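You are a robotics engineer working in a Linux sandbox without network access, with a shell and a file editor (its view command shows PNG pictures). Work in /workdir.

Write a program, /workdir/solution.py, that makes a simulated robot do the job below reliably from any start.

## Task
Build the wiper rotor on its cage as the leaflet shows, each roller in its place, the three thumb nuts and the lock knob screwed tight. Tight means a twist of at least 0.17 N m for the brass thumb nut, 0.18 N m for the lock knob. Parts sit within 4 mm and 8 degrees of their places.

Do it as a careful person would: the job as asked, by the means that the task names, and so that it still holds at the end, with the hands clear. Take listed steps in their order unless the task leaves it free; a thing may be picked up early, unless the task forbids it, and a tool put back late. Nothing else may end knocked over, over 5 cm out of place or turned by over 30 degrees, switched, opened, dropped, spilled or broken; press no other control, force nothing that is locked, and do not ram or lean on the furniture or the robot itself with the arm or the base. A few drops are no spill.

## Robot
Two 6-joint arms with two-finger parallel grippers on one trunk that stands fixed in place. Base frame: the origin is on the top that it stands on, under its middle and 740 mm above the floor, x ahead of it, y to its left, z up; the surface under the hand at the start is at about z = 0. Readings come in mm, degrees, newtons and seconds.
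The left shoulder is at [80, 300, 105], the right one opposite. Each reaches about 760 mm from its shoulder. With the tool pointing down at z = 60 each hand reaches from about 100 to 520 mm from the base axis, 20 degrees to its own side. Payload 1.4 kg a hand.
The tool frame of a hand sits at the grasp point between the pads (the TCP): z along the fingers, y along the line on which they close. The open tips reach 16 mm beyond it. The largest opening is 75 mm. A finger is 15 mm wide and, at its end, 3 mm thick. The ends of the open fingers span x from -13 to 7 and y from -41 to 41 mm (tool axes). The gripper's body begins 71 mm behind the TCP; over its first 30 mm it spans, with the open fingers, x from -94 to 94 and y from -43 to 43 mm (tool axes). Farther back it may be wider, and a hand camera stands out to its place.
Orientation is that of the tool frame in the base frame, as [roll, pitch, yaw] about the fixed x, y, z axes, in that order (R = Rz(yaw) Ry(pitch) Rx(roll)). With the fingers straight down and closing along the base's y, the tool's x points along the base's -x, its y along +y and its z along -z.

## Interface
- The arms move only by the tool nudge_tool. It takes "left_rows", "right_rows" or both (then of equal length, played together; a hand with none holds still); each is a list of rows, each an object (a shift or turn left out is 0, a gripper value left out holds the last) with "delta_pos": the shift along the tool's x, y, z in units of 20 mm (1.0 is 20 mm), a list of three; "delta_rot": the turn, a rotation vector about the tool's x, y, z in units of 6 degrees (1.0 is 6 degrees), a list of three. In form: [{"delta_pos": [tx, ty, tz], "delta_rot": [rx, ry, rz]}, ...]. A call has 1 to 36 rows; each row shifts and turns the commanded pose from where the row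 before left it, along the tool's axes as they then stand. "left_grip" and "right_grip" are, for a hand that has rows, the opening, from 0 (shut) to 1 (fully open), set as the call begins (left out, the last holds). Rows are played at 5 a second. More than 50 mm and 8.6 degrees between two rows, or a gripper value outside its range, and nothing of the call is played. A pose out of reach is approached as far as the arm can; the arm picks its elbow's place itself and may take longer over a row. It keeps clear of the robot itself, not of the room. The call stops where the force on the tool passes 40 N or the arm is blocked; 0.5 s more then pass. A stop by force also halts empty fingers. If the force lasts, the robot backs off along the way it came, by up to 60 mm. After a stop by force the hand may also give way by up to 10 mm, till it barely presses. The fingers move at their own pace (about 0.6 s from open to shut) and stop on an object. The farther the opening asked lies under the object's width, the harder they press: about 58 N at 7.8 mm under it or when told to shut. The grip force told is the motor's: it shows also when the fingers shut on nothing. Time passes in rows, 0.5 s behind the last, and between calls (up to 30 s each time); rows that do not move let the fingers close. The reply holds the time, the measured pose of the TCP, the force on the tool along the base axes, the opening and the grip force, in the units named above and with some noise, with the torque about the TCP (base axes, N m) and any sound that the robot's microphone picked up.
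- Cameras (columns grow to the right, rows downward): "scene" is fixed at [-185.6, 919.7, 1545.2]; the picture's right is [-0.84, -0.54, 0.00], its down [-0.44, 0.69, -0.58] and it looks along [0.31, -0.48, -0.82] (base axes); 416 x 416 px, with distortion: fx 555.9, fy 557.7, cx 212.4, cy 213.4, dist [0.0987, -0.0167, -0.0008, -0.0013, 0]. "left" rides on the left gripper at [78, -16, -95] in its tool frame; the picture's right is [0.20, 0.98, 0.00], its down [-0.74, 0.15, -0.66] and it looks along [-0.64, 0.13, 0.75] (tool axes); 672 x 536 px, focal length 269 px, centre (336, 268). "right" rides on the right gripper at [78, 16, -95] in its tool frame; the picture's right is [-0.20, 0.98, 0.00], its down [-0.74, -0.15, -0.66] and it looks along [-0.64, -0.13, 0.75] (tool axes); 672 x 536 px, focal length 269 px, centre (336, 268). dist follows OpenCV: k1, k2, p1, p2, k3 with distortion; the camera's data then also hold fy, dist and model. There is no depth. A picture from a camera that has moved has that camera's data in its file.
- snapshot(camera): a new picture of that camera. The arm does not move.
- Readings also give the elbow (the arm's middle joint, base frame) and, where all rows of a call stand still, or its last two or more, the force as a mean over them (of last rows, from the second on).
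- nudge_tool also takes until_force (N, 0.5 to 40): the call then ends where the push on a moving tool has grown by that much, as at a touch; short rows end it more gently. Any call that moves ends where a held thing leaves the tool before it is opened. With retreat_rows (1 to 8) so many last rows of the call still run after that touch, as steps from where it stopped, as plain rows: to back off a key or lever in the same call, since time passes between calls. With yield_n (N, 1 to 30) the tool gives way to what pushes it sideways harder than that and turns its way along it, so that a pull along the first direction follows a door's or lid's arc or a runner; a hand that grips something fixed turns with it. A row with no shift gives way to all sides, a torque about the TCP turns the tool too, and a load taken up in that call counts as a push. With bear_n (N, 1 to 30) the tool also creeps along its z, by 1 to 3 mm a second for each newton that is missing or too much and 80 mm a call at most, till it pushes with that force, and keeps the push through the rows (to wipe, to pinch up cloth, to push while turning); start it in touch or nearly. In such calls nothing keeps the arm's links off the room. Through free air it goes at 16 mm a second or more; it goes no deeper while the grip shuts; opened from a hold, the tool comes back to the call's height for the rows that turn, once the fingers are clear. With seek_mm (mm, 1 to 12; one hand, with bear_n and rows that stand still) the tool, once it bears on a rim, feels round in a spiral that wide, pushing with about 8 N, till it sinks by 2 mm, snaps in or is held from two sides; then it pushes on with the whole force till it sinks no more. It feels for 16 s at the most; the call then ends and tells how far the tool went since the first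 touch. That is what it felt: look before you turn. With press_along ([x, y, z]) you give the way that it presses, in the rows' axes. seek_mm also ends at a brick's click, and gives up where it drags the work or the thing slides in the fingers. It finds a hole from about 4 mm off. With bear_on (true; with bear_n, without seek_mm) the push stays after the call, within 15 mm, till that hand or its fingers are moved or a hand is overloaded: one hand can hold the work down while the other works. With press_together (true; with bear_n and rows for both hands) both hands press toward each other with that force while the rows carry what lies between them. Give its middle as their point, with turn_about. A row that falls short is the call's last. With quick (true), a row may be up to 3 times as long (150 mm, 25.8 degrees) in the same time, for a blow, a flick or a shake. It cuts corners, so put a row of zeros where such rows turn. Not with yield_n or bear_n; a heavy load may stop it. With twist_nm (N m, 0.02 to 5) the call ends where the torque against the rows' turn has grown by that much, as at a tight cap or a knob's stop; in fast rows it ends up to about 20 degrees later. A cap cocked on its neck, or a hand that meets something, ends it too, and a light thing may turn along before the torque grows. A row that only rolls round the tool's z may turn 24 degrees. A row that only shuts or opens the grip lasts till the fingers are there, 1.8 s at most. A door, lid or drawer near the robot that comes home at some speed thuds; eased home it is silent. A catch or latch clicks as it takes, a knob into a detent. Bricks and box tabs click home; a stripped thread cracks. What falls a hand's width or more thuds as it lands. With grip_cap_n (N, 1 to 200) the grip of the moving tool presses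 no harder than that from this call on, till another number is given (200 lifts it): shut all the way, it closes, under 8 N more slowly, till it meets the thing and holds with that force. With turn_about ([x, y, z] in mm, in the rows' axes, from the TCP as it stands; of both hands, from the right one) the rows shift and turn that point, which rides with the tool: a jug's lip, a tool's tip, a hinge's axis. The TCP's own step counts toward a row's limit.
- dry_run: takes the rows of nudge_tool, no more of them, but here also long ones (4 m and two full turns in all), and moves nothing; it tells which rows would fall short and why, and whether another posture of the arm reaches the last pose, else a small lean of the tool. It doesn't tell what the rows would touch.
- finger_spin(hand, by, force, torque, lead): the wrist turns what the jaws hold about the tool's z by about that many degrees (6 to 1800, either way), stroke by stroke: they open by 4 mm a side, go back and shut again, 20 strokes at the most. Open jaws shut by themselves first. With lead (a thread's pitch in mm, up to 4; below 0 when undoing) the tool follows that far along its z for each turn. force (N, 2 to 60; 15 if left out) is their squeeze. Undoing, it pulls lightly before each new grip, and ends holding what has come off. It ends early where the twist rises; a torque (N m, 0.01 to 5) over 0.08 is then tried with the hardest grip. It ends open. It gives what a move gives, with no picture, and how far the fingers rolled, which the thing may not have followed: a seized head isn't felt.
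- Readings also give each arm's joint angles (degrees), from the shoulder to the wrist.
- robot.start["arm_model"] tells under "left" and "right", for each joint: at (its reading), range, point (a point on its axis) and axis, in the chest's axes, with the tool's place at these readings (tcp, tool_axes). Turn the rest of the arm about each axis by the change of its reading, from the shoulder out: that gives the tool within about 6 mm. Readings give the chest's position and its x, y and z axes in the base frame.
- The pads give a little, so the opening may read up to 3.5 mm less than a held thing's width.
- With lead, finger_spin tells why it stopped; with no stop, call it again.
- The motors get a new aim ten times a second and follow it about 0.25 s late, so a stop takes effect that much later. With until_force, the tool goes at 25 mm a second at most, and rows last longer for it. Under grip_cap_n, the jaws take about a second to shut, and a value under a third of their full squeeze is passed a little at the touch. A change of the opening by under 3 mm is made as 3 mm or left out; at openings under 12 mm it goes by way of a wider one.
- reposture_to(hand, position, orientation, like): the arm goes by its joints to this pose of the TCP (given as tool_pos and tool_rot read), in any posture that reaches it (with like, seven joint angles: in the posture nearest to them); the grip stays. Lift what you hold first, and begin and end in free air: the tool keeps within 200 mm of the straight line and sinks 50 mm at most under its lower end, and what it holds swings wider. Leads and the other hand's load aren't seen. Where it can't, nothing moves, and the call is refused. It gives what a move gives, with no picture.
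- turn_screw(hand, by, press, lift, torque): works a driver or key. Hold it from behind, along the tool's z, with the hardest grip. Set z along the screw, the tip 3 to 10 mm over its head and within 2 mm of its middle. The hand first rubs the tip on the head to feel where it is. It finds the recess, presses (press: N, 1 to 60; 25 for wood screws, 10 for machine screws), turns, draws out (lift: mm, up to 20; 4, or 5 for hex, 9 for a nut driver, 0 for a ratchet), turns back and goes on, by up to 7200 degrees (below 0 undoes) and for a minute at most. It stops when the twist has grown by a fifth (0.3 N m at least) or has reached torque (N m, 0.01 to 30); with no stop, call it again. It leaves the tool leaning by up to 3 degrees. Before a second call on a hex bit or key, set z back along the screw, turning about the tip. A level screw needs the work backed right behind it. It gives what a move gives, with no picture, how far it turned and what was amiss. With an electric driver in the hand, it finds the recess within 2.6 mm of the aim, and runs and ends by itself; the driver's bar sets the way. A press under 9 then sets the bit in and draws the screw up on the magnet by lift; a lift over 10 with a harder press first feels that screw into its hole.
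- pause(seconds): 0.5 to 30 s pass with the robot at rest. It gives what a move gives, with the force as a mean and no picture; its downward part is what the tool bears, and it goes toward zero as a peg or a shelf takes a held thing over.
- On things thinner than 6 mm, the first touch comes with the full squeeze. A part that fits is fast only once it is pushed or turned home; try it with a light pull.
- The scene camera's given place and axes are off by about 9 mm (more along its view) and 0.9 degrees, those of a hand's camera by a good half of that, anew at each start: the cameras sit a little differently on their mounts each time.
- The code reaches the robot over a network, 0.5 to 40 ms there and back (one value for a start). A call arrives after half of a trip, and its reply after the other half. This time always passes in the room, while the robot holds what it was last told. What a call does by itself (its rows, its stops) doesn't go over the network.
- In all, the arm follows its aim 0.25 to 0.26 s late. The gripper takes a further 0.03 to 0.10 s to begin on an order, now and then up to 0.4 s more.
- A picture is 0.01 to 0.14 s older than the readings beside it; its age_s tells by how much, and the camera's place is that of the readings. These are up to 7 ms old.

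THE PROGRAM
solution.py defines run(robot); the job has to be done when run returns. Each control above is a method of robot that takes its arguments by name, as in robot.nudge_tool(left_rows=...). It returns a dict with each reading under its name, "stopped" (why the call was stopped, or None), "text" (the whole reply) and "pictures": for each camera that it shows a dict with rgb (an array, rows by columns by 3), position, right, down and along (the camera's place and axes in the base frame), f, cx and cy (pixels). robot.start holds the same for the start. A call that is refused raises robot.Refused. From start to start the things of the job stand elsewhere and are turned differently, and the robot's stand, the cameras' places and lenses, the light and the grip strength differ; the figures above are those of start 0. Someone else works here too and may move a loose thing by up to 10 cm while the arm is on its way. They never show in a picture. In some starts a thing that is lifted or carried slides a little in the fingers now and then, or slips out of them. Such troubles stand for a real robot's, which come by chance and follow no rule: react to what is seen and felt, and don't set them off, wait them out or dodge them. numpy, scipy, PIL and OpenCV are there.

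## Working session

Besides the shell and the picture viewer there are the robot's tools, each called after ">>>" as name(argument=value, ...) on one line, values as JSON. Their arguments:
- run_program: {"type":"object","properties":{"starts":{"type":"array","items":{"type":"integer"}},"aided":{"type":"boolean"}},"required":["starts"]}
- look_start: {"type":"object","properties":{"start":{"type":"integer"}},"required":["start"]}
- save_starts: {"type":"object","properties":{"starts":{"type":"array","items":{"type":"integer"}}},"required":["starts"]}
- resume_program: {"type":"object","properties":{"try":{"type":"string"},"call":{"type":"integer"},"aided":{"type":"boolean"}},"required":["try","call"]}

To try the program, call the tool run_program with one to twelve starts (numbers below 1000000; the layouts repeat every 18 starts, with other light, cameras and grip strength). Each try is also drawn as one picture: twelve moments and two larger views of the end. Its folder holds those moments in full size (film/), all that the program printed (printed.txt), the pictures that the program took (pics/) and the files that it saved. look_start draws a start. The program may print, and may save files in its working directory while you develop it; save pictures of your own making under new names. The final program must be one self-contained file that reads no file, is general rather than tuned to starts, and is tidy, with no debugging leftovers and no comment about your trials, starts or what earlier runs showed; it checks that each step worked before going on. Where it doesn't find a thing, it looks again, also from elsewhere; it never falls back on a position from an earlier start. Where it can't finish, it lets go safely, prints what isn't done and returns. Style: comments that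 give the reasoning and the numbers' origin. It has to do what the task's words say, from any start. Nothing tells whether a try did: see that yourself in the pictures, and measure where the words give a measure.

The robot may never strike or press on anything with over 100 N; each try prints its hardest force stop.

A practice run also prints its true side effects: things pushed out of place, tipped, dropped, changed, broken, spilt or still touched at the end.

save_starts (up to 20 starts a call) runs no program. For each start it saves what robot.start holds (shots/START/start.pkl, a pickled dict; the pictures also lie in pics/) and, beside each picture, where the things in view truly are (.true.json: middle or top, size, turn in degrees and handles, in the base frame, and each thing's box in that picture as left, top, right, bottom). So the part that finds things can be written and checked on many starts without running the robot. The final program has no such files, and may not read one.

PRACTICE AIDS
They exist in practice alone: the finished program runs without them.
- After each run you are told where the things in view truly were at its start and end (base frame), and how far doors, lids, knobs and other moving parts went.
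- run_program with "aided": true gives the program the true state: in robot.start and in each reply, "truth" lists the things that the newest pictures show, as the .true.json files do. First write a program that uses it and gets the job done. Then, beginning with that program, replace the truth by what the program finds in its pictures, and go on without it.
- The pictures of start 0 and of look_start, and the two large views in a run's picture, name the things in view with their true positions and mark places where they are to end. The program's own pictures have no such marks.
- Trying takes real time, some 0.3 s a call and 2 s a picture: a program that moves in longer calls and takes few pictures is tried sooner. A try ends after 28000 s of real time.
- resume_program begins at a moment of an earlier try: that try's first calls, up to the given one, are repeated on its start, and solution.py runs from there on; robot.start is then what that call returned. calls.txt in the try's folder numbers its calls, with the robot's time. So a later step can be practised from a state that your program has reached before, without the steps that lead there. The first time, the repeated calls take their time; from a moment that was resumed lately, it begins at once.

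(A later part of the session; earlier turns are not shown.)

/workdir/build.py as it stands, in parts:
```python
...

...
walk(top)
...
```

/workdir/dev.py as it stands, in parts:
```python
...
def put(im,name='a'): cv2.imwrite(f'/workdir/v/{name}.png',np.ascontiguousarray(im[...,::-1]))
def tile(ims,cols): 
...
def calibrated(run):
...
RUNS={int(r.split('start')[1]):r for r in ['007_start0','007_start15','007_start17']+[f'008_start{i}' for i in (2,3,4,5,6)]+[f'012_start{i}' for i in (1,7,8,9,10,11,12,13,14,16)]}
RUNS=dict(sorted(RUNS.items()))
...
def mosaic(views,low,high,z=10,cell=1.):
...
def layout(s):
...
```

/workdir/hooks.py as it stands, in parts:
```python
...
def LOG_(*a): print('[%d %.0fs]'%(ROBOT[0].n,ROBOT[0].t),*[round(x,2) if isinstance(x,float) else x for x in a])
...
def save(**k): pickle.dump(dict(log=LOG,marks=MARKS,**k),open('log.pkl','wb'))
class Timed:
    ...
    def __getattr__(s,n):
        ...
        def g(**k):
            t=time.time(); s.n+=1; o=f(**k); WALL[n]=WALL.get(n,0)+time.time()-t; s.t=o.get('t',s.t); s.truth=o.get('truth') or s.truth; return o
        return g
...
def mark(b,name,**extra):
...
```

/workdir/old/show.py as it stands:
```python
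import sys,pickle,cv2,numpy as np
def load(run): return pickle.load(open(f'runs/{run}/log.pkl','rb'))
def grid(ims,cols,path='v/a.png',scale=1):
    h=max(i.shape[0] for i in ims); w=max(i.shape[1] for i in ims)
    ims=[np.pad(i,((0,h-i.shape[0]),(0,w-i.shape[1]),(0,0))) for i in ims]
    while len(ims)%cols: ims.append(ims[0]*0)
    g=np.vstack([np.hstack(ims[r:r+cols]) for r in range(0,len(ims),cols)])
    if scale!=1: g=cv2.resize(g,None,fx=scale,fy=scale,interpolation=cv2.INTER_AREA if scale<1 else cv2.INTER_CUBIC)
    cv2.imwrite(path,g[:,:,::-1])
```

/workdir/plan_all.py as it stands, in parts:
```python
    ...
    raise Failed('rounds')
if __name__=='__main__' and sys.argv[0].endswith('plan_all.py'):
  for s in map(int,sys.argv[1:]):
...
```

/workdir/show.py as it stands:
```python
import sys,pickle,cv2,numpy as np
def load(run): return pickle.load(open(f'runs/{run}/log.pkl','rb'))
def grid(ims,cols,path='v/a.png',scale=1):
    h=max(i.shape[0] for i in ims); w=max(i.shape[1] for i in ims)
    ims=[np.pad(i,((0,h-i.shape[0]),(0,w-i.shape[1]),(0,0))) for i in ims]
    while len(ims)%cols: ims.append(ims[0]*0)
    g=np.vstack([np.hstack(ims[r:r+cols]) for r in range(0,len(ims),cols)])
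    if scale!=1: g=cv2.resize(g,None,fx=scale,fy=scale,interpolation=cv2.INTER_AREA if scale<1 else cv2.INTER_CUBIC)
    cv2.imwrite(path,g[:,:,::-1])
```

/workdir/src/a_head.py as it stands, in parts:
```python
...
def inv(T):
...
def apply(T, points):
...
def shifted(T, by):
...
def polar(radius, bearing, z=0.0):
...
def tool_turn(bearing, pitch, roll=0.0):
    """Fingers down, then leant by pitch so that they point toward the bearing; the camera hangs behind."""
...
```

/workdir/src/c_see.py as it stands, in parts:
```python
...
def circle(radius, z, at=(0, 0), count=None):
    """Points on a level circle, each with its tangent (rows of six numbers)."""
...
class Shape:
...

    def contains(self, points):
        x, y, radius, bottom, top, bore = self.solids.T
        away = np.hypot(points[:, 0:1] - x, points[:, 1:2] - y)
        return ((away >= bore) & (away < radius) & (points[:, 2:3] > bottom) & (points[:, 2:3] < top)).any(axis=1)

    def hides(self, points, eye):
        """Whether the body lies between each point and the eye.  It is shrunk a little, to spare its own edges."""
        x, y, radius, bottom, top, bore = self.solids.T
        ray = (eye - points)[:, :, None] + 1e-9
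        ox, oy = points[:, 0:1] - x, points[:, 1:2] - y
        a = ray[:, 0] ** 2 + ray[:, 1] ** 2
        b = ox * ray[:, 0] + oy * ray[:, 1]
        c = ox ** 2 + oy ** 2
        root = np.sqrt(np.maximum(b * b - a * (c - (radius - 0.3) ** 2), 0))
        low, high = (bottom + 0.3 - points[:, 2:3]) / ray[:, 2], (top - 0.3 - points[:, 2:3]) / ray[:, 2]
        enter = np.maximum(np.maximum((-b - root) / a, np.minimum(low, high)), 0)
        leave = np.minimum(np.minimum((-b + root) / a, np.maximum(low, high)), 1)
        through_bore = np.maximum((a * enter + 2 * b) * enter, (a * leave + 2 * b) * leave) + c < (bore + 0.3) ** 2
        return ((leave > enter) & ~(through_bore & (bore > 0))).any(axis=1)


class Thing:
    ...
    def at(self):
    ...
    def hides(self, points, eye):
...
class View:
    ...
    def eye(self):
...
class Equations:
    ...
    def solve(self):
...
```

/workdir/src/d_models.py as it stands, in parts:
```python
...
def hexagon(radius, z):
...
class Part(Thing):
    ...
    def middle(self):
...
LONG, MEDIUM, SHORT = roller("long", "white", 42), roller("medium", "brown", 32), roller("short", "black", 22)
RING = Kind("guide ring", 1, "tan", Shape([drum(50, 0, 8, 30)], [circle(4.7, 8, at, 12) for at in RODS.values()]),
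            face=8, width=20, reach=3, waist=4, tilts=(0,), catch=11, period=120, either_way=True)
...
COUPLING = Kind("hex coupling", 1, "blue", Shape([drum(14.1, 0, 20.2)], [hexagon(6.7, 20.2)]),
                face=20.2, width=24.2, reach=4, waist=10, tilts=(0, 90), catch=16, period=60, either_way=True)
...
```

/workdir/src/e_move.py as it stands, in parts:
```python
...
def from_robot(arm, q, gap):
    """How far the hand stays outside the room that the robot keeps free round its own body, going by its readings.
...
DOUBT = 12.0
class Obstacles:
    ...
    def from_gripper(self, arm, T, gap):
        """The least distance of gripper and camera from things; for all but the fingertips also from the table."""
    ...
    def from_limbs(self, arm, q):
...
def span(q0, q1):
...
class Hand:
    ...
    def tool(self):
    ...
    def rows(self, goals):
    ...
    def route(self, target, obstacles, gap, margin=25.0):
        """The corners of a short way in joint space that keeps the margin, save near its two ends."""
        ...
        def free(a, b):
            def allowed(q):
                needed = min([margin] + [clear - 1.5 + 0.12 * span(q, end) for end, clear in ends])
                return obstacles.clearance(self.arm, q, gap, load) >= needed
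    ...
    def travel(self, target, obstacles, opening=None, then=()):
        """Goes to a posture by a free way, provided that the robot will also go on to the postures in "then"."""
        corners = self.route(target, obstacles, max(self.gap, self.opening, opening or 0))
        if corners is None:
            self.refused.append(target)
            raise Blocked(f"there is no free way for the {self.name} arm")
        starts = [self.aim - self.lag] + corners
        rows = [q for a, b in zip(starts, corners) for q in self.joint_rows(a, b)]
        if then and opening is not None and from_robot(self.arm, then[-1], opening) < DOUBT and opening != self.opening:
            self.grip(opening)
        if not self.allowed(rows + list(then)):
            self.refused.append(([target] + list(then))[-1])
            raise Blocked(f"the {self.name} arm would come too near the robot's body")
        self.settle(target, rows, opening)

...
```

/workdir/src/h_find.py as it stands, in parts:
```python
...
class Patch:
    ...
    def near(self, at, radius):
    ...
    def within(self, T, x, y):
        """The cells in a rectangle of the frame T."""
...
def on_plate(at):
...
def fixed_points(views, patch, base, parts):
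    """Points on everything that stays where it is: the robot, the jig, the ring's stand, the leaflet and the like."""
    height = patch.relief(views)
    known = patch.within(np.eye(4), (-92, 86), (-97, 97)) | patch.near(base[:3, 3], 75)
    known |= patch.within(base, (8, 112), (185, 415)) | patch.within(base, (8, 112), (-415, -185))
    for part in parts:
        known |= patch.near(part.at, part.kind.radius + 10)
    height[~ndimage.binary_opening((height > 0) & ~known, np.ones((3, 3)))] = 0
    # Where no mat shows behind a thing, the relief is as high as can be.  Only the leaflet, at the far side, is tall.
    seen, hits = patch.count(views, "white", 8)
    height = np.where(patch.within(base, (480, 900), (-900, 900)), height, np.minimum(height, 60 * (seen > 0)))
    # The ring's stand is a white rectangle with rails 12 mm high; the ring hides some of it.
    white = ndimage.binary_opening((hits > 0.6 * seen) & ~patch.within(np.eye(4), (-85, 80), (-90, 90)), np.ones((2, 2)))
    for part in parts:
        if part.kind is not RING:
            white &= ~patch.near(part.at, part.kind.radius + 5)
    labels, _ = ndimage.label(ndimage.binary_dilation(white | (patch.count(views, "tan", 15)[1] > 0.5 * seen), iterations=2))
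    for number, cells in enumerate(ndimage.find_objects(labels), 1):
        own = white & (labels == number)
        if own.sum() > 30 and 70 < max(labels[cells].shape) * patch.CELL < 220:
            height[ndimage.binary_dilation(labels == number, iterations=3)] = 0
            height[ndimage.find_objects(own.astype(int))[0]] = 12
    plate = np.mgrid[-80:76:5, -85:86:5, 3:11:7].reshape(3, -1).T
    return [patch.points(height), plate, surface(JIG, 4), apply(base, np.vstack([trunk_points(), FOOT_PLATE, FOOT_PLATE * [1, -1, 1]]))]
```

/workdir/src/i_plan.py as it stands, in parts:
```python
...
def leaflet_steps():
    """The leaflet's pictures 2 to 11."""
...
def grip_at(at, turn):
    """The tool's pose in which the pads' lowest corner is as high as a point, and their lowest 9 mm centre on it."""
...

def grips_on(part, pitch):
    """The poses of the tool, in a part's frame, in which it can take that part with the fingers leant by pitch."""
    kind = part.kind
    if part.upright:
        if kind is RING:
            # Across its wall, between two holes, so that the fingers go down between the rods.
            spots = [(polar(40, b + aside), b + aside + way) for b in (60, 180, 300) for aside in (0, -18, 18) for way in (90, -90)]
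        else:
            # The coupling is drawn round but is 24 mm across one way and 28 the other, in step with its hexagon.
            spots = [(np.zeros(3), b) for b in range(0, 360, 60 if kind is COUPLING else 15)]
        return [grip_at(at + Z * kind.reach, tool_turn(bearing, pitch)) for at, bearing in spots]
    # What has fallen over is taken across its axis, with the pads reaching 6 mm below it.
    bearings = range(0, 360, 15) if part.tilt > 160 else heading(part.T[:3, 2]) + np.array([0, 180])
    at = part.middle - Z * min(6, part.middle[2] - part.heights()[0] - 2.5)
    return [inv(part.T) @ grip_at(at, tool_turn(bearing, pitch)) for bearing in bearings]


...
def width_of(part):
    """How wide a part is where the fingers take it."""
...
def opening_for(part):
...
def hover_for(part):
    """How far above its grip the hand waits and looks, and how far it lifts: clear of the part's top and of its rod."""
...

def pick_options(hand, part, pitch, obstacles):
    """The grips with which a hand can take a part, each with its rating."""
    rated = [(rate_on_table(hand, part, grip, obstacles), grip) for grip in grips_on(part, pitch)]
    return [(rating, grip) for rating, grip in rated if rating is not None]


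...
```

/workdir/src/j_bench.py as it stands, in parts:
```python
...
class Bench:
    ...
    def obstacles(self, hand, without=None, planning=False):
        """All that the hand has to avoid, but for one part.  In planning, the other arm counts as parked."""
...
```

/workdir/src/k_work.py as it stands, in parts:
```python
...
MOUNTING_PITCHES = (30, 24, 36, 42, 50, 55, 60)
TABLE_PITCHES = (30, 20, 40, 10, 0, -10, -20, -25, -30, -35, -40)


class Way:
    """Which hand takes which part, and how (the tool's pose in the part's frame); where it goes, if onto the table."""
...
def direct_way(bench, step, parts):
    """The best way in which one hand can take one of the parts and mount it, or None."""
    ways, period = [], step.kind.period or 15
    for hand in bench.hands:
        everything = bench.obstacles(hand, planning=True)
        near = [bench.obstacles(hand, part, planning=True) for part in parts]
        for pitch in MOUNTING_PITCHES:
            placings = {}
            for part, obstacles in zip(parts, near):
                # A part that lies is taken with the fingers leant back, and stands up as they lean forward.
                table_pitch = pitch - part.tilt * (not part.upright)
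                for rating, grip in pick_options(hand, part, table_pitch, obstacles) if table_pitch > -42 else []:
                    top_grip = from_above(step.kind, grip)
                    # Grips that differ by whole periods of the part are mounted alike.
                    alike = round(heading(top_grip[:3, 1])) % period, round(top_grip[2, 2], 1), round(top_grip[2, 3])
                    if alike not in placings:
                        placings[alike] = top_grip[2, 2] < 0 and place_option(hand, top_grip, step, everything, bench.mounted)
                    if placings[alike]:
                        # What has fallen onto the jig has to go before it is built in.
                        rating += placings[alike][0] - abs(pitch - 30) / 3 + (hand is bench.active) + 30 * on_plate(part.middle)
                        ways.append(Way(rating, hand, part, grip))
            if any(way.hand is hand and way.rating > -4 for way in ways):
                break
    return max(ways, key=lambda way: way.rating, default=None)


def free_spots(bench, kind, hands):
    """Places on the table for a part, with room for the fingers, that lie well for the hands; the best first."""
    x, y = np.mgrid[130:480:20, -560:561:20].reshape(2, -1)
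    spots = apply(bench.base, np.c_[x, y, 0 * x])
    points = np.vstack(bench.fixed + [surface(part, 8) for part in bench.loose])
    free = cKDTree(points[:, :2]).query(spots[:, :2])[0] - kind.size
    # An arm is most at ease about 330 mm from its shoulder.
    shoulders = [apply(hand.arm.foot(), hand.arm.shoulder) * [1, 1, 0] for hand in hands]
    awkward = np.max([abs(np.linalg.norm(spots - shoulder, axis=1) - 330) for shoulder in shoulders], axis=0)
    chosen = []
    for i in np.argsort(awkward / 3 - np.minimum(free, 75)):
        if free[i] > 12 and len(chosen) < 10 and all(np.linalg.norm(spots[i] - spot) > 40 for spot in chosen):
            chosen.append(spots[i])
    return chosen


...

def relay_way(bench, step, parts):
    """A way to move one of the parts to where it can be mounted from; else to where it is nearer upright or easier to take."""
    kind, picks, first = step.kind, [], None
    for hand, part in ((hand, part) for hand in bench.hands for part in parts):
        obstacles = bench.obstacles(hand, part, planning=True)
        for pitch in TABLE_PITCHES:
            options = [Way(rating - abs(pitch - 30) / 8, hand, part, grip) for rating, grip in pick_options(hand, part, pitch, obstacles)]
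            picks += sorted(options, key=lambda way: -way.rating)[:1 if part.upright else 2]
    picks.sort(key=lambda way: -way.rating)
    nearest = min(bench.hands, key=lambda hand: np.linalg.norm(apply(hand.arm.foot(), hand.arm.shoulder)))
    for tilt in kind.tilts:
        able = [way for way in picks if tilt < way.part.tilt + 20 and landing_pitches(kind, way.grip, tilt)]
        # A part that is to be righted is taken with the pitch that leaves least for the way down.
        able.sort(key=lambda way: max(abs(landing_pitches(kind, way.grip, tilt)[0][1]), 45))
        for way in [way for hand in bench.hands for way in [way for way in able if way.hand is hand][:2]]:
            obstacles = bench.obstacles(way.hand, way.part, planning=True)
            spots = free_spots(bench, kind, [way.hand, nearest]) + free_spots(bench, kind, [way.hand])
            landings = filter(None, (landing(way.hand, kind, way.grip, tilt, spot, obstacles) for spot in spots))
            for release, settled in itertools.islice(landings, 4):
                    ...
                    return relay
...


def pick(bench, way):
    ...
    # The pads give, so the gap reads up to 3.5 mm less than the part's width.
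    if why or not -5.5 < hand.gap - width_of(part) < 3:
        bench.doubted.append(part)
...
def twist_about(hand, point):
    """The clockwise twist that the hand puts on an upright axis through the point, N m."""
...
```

```bash
cd /workdir && export OMP_NUM_THREADS=1 && cat > t2.py <<'E'
exec(open('dev.py').read())
ims=[]
def why(b,p):
    for h in b.hands:
        O=b.obstacles(h,p,planning=True); rows=[]
        for pitch in range(-45,50,5):
            for bearing in range(0,360,5 if p.kind is not COUPLING else 60):
                g=grip_at(Z*p.kind.reach,tool_turn(bearing,pitch)); qs=[h.arm.solve(shifted(p.T@g,Z*z)) for z in (0,hover_for(p))]
                if any(q is None for q in qs): continue
                gap=opening_for(p); c=[(O.from_gripper(h.arm,h.arm.tool(q),gap),O.from_limbs(h.arm,q),from_robot(h.arm,q,gap)+DOUBT) for q in qs]; c=np.min(c,0)
                rows.append((c.min(),pitch,bearing,*c))
        print(h.name,len(rows)); print(np.array(sorted(rows)[-4:]))
for s,k in ((12,COUPLING),(15,LONG),(17,SHORT)):
    b=layout(s); P=[p for p in b.loose if p.kind is k]; b.loose=[p for p in b.loose if p.kind not in (LONG,MEDIUM,SHORT,RING) or p in P]
    for p in P:
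        if not any(pick_options(h,p,pitch,b.obstacles(h,p,planning=True)) for h in b.hands for pitch in TABLE_PITCHES):
            print(s,k.name,apply(inv(b.base),p.at),p.at); why(b,p); A,V=calibrated(RUNS[s]); im=mosaic(V['left']+V['right'],p.at-130,p.at+130,z=10,cell=.65)
            for q in np.vstack(b.fixed):
                d=(p.at+130-q)[:2]/.65
                if 0<d.min() and d.max()<400: cv2.circle(im,(int(d[1]),int(d[0])),1,(255,int(min(255,q[2]*4)),0),-1)
            ims.append(im[:399,:399])
put(tile(ims,3))
E
python3 t2.py; cat v/o1.txt | tail -2
```

```text
15 long roller [ 11.49 446.63  -0.  ] [-346.65  218.37   -0.  ]
left 882
[[ -0.54 -40.    15.    -0.54  54.81  45.87]
 [ -0.54 -45.    15.    -0.54  44.81  44.93]
 [ -0.46 -25.     0.    -0.46  72.06  44.43]
 [ -0.44  45.   180.    -0.44  36.65  46.46]]
right 0
[]
7 r0 r1 r1 r2 r2 r3 r-8 r3 r0 r5 l2 r2 r-2 r2 r-2 (r16:72) r0 (l55:136) r-0 (r42:140) r3 r2 r0 (r55:124) 94s 1161
8 l1 l0 l-0 l2 l0 l2 l-7 r0 r-6 l2 Bthere is Bthe left Bthe left Bthere is <<the medium roller in layer 4 of the red rod: no hand can get at a medium roller>> l2 r-7 r5 r-1 (r55:48) r2 (l42:136) r3 (r42:140) r1 r1 l-0 (r55:124) 159s 1154
```

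View /workdir/v/a.png

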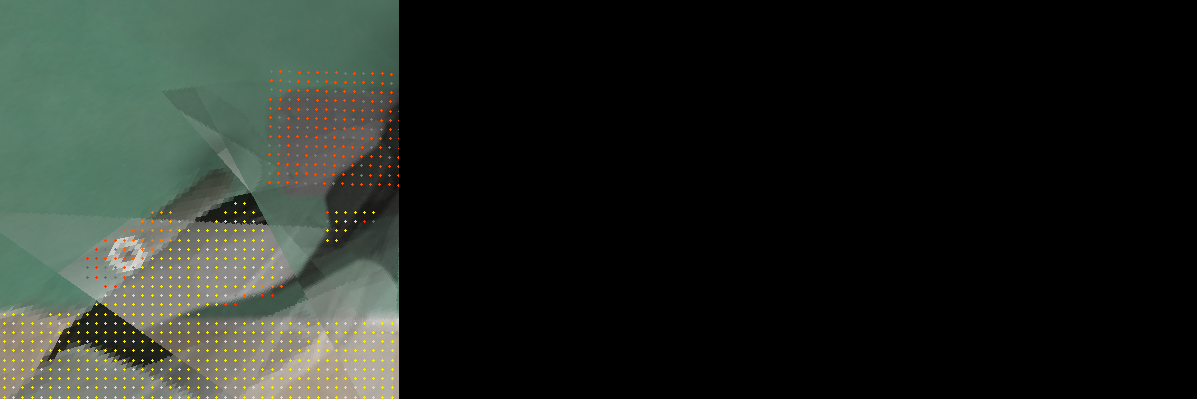

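```bash
cd /workdir && export OMP_NUM_THREADS=1 && python3 - <<'E'
def sub(f,a,b,cnt=1):
    s=open(f).read(); assert a in s,(f,a); open(f,'w').write(s.replace(a,b) if cnt==0 else s.replace(a,b,cnt))
sub('src/h_find.py','''    known = patch.within(np.eye(4), (-92, 86), (-97, 97)) | patch.near(base[:3, 3], 75)
    known |= patch.within(base, (8, 112), (185, 415)) | patch.within(base, (8, 112), (-415, -185))
''','''    # The jig and the robot have models of their own.  Beside its feet the robot hides the mat, and behind them the table ends.
    known = patch.within(np.eye(4), (-92, 86), (-97, 97)) | patch.within(base, (-900, 125), (-900, 900))
''')
s=open('src/c_see.py').read()
i=s.index('    def contains(self'); j=s.index('    def hides(self, points, eye):\n        """Whether the body')
open('src/c_see.py','w').write(s[:i]+s[j:])
E
rm v/bench*.pkl
cat > t2.py <<'E'
exec(open('plan_all.py').read())
def why(b,p):
    for h in b.hands:
        O=b.obstacles(h,p,planning=True); rows=[]
        for pitch in range(-45,50,5):
            for bearing in range(0,360,5 if p.kind is not COUPLING else 60):
                g=grip_at(Z*p.kind.reach,tool_turn(bearing,pitch)); qs=[h.arm.solve(shifted(p.T@g,Z*z)) for z in (0,hover_for(p))]
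                if any(q is None for q in qs): continue
                gap=opening_for(p); c=[(O.from_gripper(h.arm,h.arm.tool(q),gap),O.from_limbs(h.arm,q),from_robot(h.arm,q,gap)+DOUBT) for q in qs]; c=np.min(c,0)
                rows.append((c.min(),pitch,bearing,*c))
        print(h.name,len(rows),sum(r[0]>3 for r in rows)); print(np.array(sorted(rows)[-4:]))
ims=[]
for s,k,n in ((12,COUPLING,18),(15,LONG,11),(17,SHORT,12),(8,MEDIUM,10)):
    b=layout(s); S=leaflet_steps(); P=[p for p in b.loose if p.kind is k]; b.mounted=[t.kind.at(t.seat) for t in S[:n]]
    b.loose=[p for p in b.loose if p.kind in [t.kind for t in S[max(n,13):]] or p in P]
    sc=[sum(len(pick_options(h,p,pitch,b.obstacles(h,p,planning=True))) for h in b.hands for pitch in TABLE_PITCHES) for p in P]; p=P[int(np.argmin(sc))]
    print(s,k.name,apply(inv(b.base),p.at),p.at,sc); why(b,p); A,V=calibrated(RUNS[s]); im=mosaic(V['left']+V['right'],p.at-130,p.at+130,z=10,cell=.8)
    for q in np.vstack(b.fixed):
        d=(p.at+130-q)[:2]/.8
        if 0<d.min() and d.max()<400: cv2.circle(im,(int(d[1]),int(d[0])),0,(255,int(min(255,q[2]*4)),0),-1)
    ims.append(im[:324,:324])
put(tile(ims,4))
E
python3 t2.py
```

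```text
12 hex coupling [ 425.45 -191.87    0.  ] [ 93.31 -64.23   0.  ] [0]
left 2 0
[[-40.18  45.   300.   -13.93 -40.18 190.24]
 [-39.83  40.   300.   -15.27 -39.83 190.24]]
right 54 0
[[ -0.91 -15.   300.    -0.91  13.97 190.24]
 [ -0.67  20.   120.    -0.67  37.56 190.24]
 [ -0.61  25.   120.    -0.61  48.64 190.24]
 [  1.24  -5.     0.     1.24  11.32 132.72]]
15 long roller [464.53 626.86   0.  ] [110.2  388.71   0.  ] [100, 6, 133, 163]
left 205 46
[[ 17.68  40.     0.    17.68  49.92 190.24]
 [ 19.51  45.     5.    19.51  36.66 190.24]
 [ 19.66  45.   355.    19.66  36.66 190.24]
 [ 23.4   45.     0.    23.4   36.66 190.24]]
right 0 0
[]
17 short roller [ 447.46 -174.88   -0.  ] [75.72 95.36 -0.  ] [140, 0, 256, 152]
left 27 1
[[ -0.11  45.   285.    -0.11  22.76 190.24]
 [  0.98  45.   280.     0.98  22.76 190.24]
 [  2.02  45.   275.     2.02  22.74 190.24]
 [  3.02  45.   270.     3.02  13.25 190.24]]
right 680 1
[[  2.34  25.    95.     2.34  12.   190.24]
 [  2.43  15.   270.     2.43   3.98 190.24]
 [  2.86  15.    25.     2.86   8.78 190.24]
 [  3.44  15.    60.     3.44   8.76 190.24]]
8 medium roller [560.35 -28.86   0.  ] [230.89 -49.03   0.  ] [16, 122, 201, 138]
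left 42 30
[[ 19.07  35.   340.    19.07  26.64 190.24]
 [ 19.17  40.   355.    19.17  30.03 190.24]
 [ 19.32  35.   335.    19.32  27.06 190.24]
 [ 21.21  40.     0.    21.21  29.12 190.24]]
right 83 74
[[ 30.94  35.    20.    30.94  43.98 190.24]
 [ 32.25  30.    30.    32.25  61.74 190.24]
 [ 32.25  30.    25.    32.25  58.3  190.24]
 [ 32.25  30.    20.    32.25  54.92 190.24]]
```

View /workdir/v/a.png

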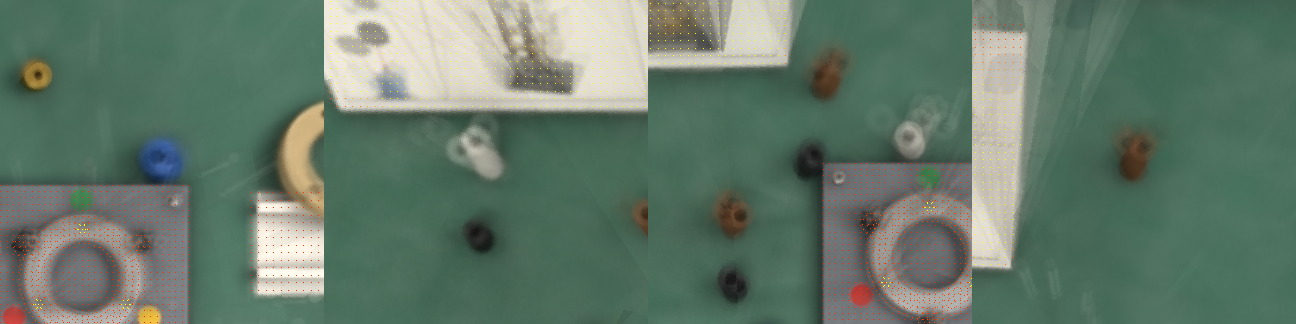

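```bash
cd /workdir && export OMP_NUM_THREADS=1 && python3 - <<'E'
def sub(f,a,b,cnt=1):
    s=open(f).read(); assert a in s,(f,a); open(f,'w').write(s.replace(a,b) if cnt==0 else s.replace(a,b,cnt))
s=open('src/i_plan.py').read()
i=s.index('def grips_on'); j=s.index('    # What has fallen over')
s=s[:i]+'''def grips_on(part, pitch, cramped=False):
    """The poses of the tool, in a part's frame, in which it can take that part with the fingers leant by pitch.

    For a cramped place there are more of them, also near the part's top, where the jig's plate is not in the way.
    """
    kind = part.kind
    if part.upright:
        if kind is RING:
            # Across its wall, between two holes, so that the fingers go down between the rods.
            spots = [(polar(40, b + aside), b + aside + way) for b in (60, 180, 300) for aside in (0, -18, 18) for way in (90, -90)]
        else:
            # The coupling is drawn round but is 24 mm across one way and 28 the other, in step with its hexagon.
            spots = [(np.zeros(3), b) for b in range(0, 360, 6 if cramped else 60 if kind is COUPLING else 15)]
        heights = {kind.reach, max(kind.reach, min(kind.height - 6, 14))} if cramped else {kind.reach}
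        return [grip_at(at + Z * height, tool_turn(bearing, pitch)) for at, bearing in spots for height in heights]
'''+s[j:]
open('src/i_plan.py','w').write(s)
sub('src/i_plan.py','''def pick_options(hand, part, pitch, obstacles):''','''def pick_options(hand, part, pitch, obstacles, cramped=False):''')
sub('src/i_plan.py','''for grip in grips_on(part, pitch)]''','''for grip in grips_on(part, pitch, cramped)]''')
s=open('src/k_work.py').read()
i=s.index('def relay_way'); j=s.index('    nearest = min(')
s=s[:i]+'''def table_picks(bench, parts):
    """The best ways to take one of the parts, for each hand and pitch; the best first."""
    picks = []
    for cramped in (False, True):
        for hand, part in itertools.product(bench.hands, parts):
            obstacles = bench.obstacles(hand, part, planning=True)
            for pitch in range(-40, 46, 5) if cramped or not part.upright else range(-40, 46, 10):
                options = sorted(pick_options(hand, part, pitch, obstacles, cramped), key=lambda pair: -pair[0])
                picks += [Way(rating - abs(pitch - 30) / 8, hand, part, grip) for rating, grip in options[:1 if part.upright else 2]]
        if any(way.rating > -8 for way in picks):
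            break
    return sorted(picks, key=lambda way: -way.rating)


def relay_way(bench, step, parts):
    """A way to move one of the parts to where it can be mounted from; else to where it is nearer upright or easier to take."""
    kind, picks, first = step.kind, table_picks(bench, parts), None
'''+s[j:]
open('src/k_work.py','w').write(s)
sub('src/k_work.py','TABLE_PITCHES = (30, 20, 40, 10, 0, -10, -20, -25, -30, -35, -40)\n','')
sub('src/k_work.py','''                        # What has fallen onto the jig has to go before it is built in.
                        rating += placings[alike][0] - abs(pitch - 30) / 3 + (hand is bench.active) + 30 * on_plate(part.middle)
                        ways.append(Way(rating, hand, part, grip))
            if any(way.hand is hand and way.rating > -4 for way in ways):
                break
    return max(ways, key=lambda way: way.rating, default=None)
''','''                        rating += placings[alike][0] - abs(pitch - 30) / 3 + (hand is bench.active)
                        ways.append(Way(rating, hand, part, grip))
            if any(way.hand is hand and way.rating > -4 for way in ways):
                break
    # What stands near the jig should go first, as the growing rotor will be in the way.
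    return max(ways, key=lambda way: way.rating + max(160 - np.linalg.norm(way.part.middle[:2]), 0) / 5, default=None)
''')
sub('src/k_work.py','np.mgrid[130:480:20, -560:561:20]','np.mgrid[190:480:20, -560:561:20]')
sub('src/k_work.py','hand.gap - width_of(part) < 3:','hand.gap - width_of(part) < 4.5:')
sub('src/e_move.py','''[clear - 1.5 + 0.12 * span(q, end) for''','''[clear - 1.5 + margin / 200 * span(q, end) for''')
sub('src/e_move.py','''        corners = self.route(target, obstacles, max(self.gap, self.opening, opening or 0))
''','''        gap = max(self.gap, self.opening, opening or 0)
        corners = self.route(target, obstacles, gap) or self.route(target, obstacles, gap, 12)
''')
E
(timeout 570 python3 plan_all.py 12 8 4 0 > v/o1.txt 2>&1 &) ; timeout 560 python3 plan_all.py 15 17 13 11; sleep 20; cat v/o1.txt
```

```text
15 l0 l-3 l0 l3 l2 l3 l1 l4 l4 l3 l4 l-1 l4 l4 l-2 (l16:80) l2 (l42:124) l3 (l42:96) l3 l2 l1 (l42:120) 73s 978
17 r0 r-0 r1 r3 r2 r3 r-1 r4 r4 r-3 r-2 [relay long roller r-4 p0 [ 462. -256.]t0->[230. -20.]t0] r4 [relay short roller l-6 p45 [ 447. -175.]t0->[190.   0.]t0] r4 r4 r1 (r16:80) r2 (r42:104) r-1 (r42:116) r2 r4 r1 (r55:124) 101s 1165
13 r-0 r0 r0 r2 r2 r2 r-0 r4 r4 r4 r4 r3 r-14 r2 r0 (r16:68) r3 (l55:112) [relay thumb nut r-9 p5 [ 465. -148.]t0->[ 290. -540.]t0] r3 (r55:140) r0 r2 r2 (r55:124) 166s 1151
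11 r0 r0 r0 r2 r2 r3 r-10 r4 r4 r4 r2 r-7 r4 r6 r-1 (r16:72) r3 (l55:108) r1 (r55:140) r3 r2 r-9 (r55:124) 103s 1038
12 l-3 r-4 r1 r3 r3 r3 r0 r4 r4 r5 r2 r1 r-0 r5 r-1 (r20:60) r2 (l55:128) r1 (r42:140) r-3 [relay hex coupling r-3 p30 [ 425. -192.]t0->[ 290. -540.]t0] r0 [relay lock knob r-5 p20 [ 141. -332.]t0->[ 290. -540.]t0] r2 (r42:116) 117s 1146
8 l-1 l0 l-10 l3 l0 l2 l-7 r0 r-7 r4 r1 l3 r4 r5 r-1 (r55:48) r2 (l42:136) r3 (r42:140) r1 r1 r-0 (r55:124) 91s 1138
4 l-0 r-1 r0 r3 r3 r-1 r-5 r4 r-1 l-2 l4 l-2 l-0 r4 r-0 (l55:36) l0 (l55:136) r2 (r42:140) r0 r-2 r-0 (r55:128) 119s 1035
0 l-2 r-3 r-3 r3 r3 r3 r-6 l4 l-2 r3 r3 r-1 l-1 r5 r-1 (r20:48) r2 (l55:136) Bthe righ [relay thumb nut r-3 p10 [ 135. -309.]t0->[ 350. -460.]t0] r3 (r42:148) r2 r-2 r1 (r55:128) 127s 1222
```

```bash
cd /workdir && export OMP_NUM_THREADS=1 && cat > exp.py <<'E'
job=run; NOTES=[]; _print=print
def print(*a,**k):
    s=' '.join(str(x) for x in a)
    if not s.startswith('['): NOTES.append('%d:%s'%(ROBOT[0].n,s[:130])); s='!![%d %.0fs] '%(ROBOT[0].n,ROBOT[0].t)+s
    _print(s)
def BEGIN_(b,step): TAG[0]=step.name; mark(b,step.name)
def STROKE_(hand,step,why,deg,turned,z):
    if why or turned<150: LOG_('stroke',round(deg),round(turned),z,'gap',hand.gap,'tz',twist_about(hand,step.seat[:3,3]),why and why[:70])
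def run(robot):
    TAG[0]='round'
    try: job(Timed(robot))
    finally:
        save(); _print('-'*2400); _print('\n'.join(NOTES[-8:])); _print('t',round(ROBOT[0].t),'wall %.0f cpu %.0f'%(time.time()-WALL['t0'],time.process_time()))
E
python3 - <<'E'
s=open('/workdir/hooks.py').read()
s=s.replace("o=f(**k); WALL","o=f(**k); [print('SOUND',o[x]) for x in o if 'sound' in x or 'heard' in x]; WALL")
open('/workdir/hooks.py','w').write(s)
E
python3 build.py hooks.py exp.py; df -h /workdir | tail -1
```

```text
2260 lines
UNDEFINED STATE in restore
/dev/vda        252G  3.7G   78G   5% /
```

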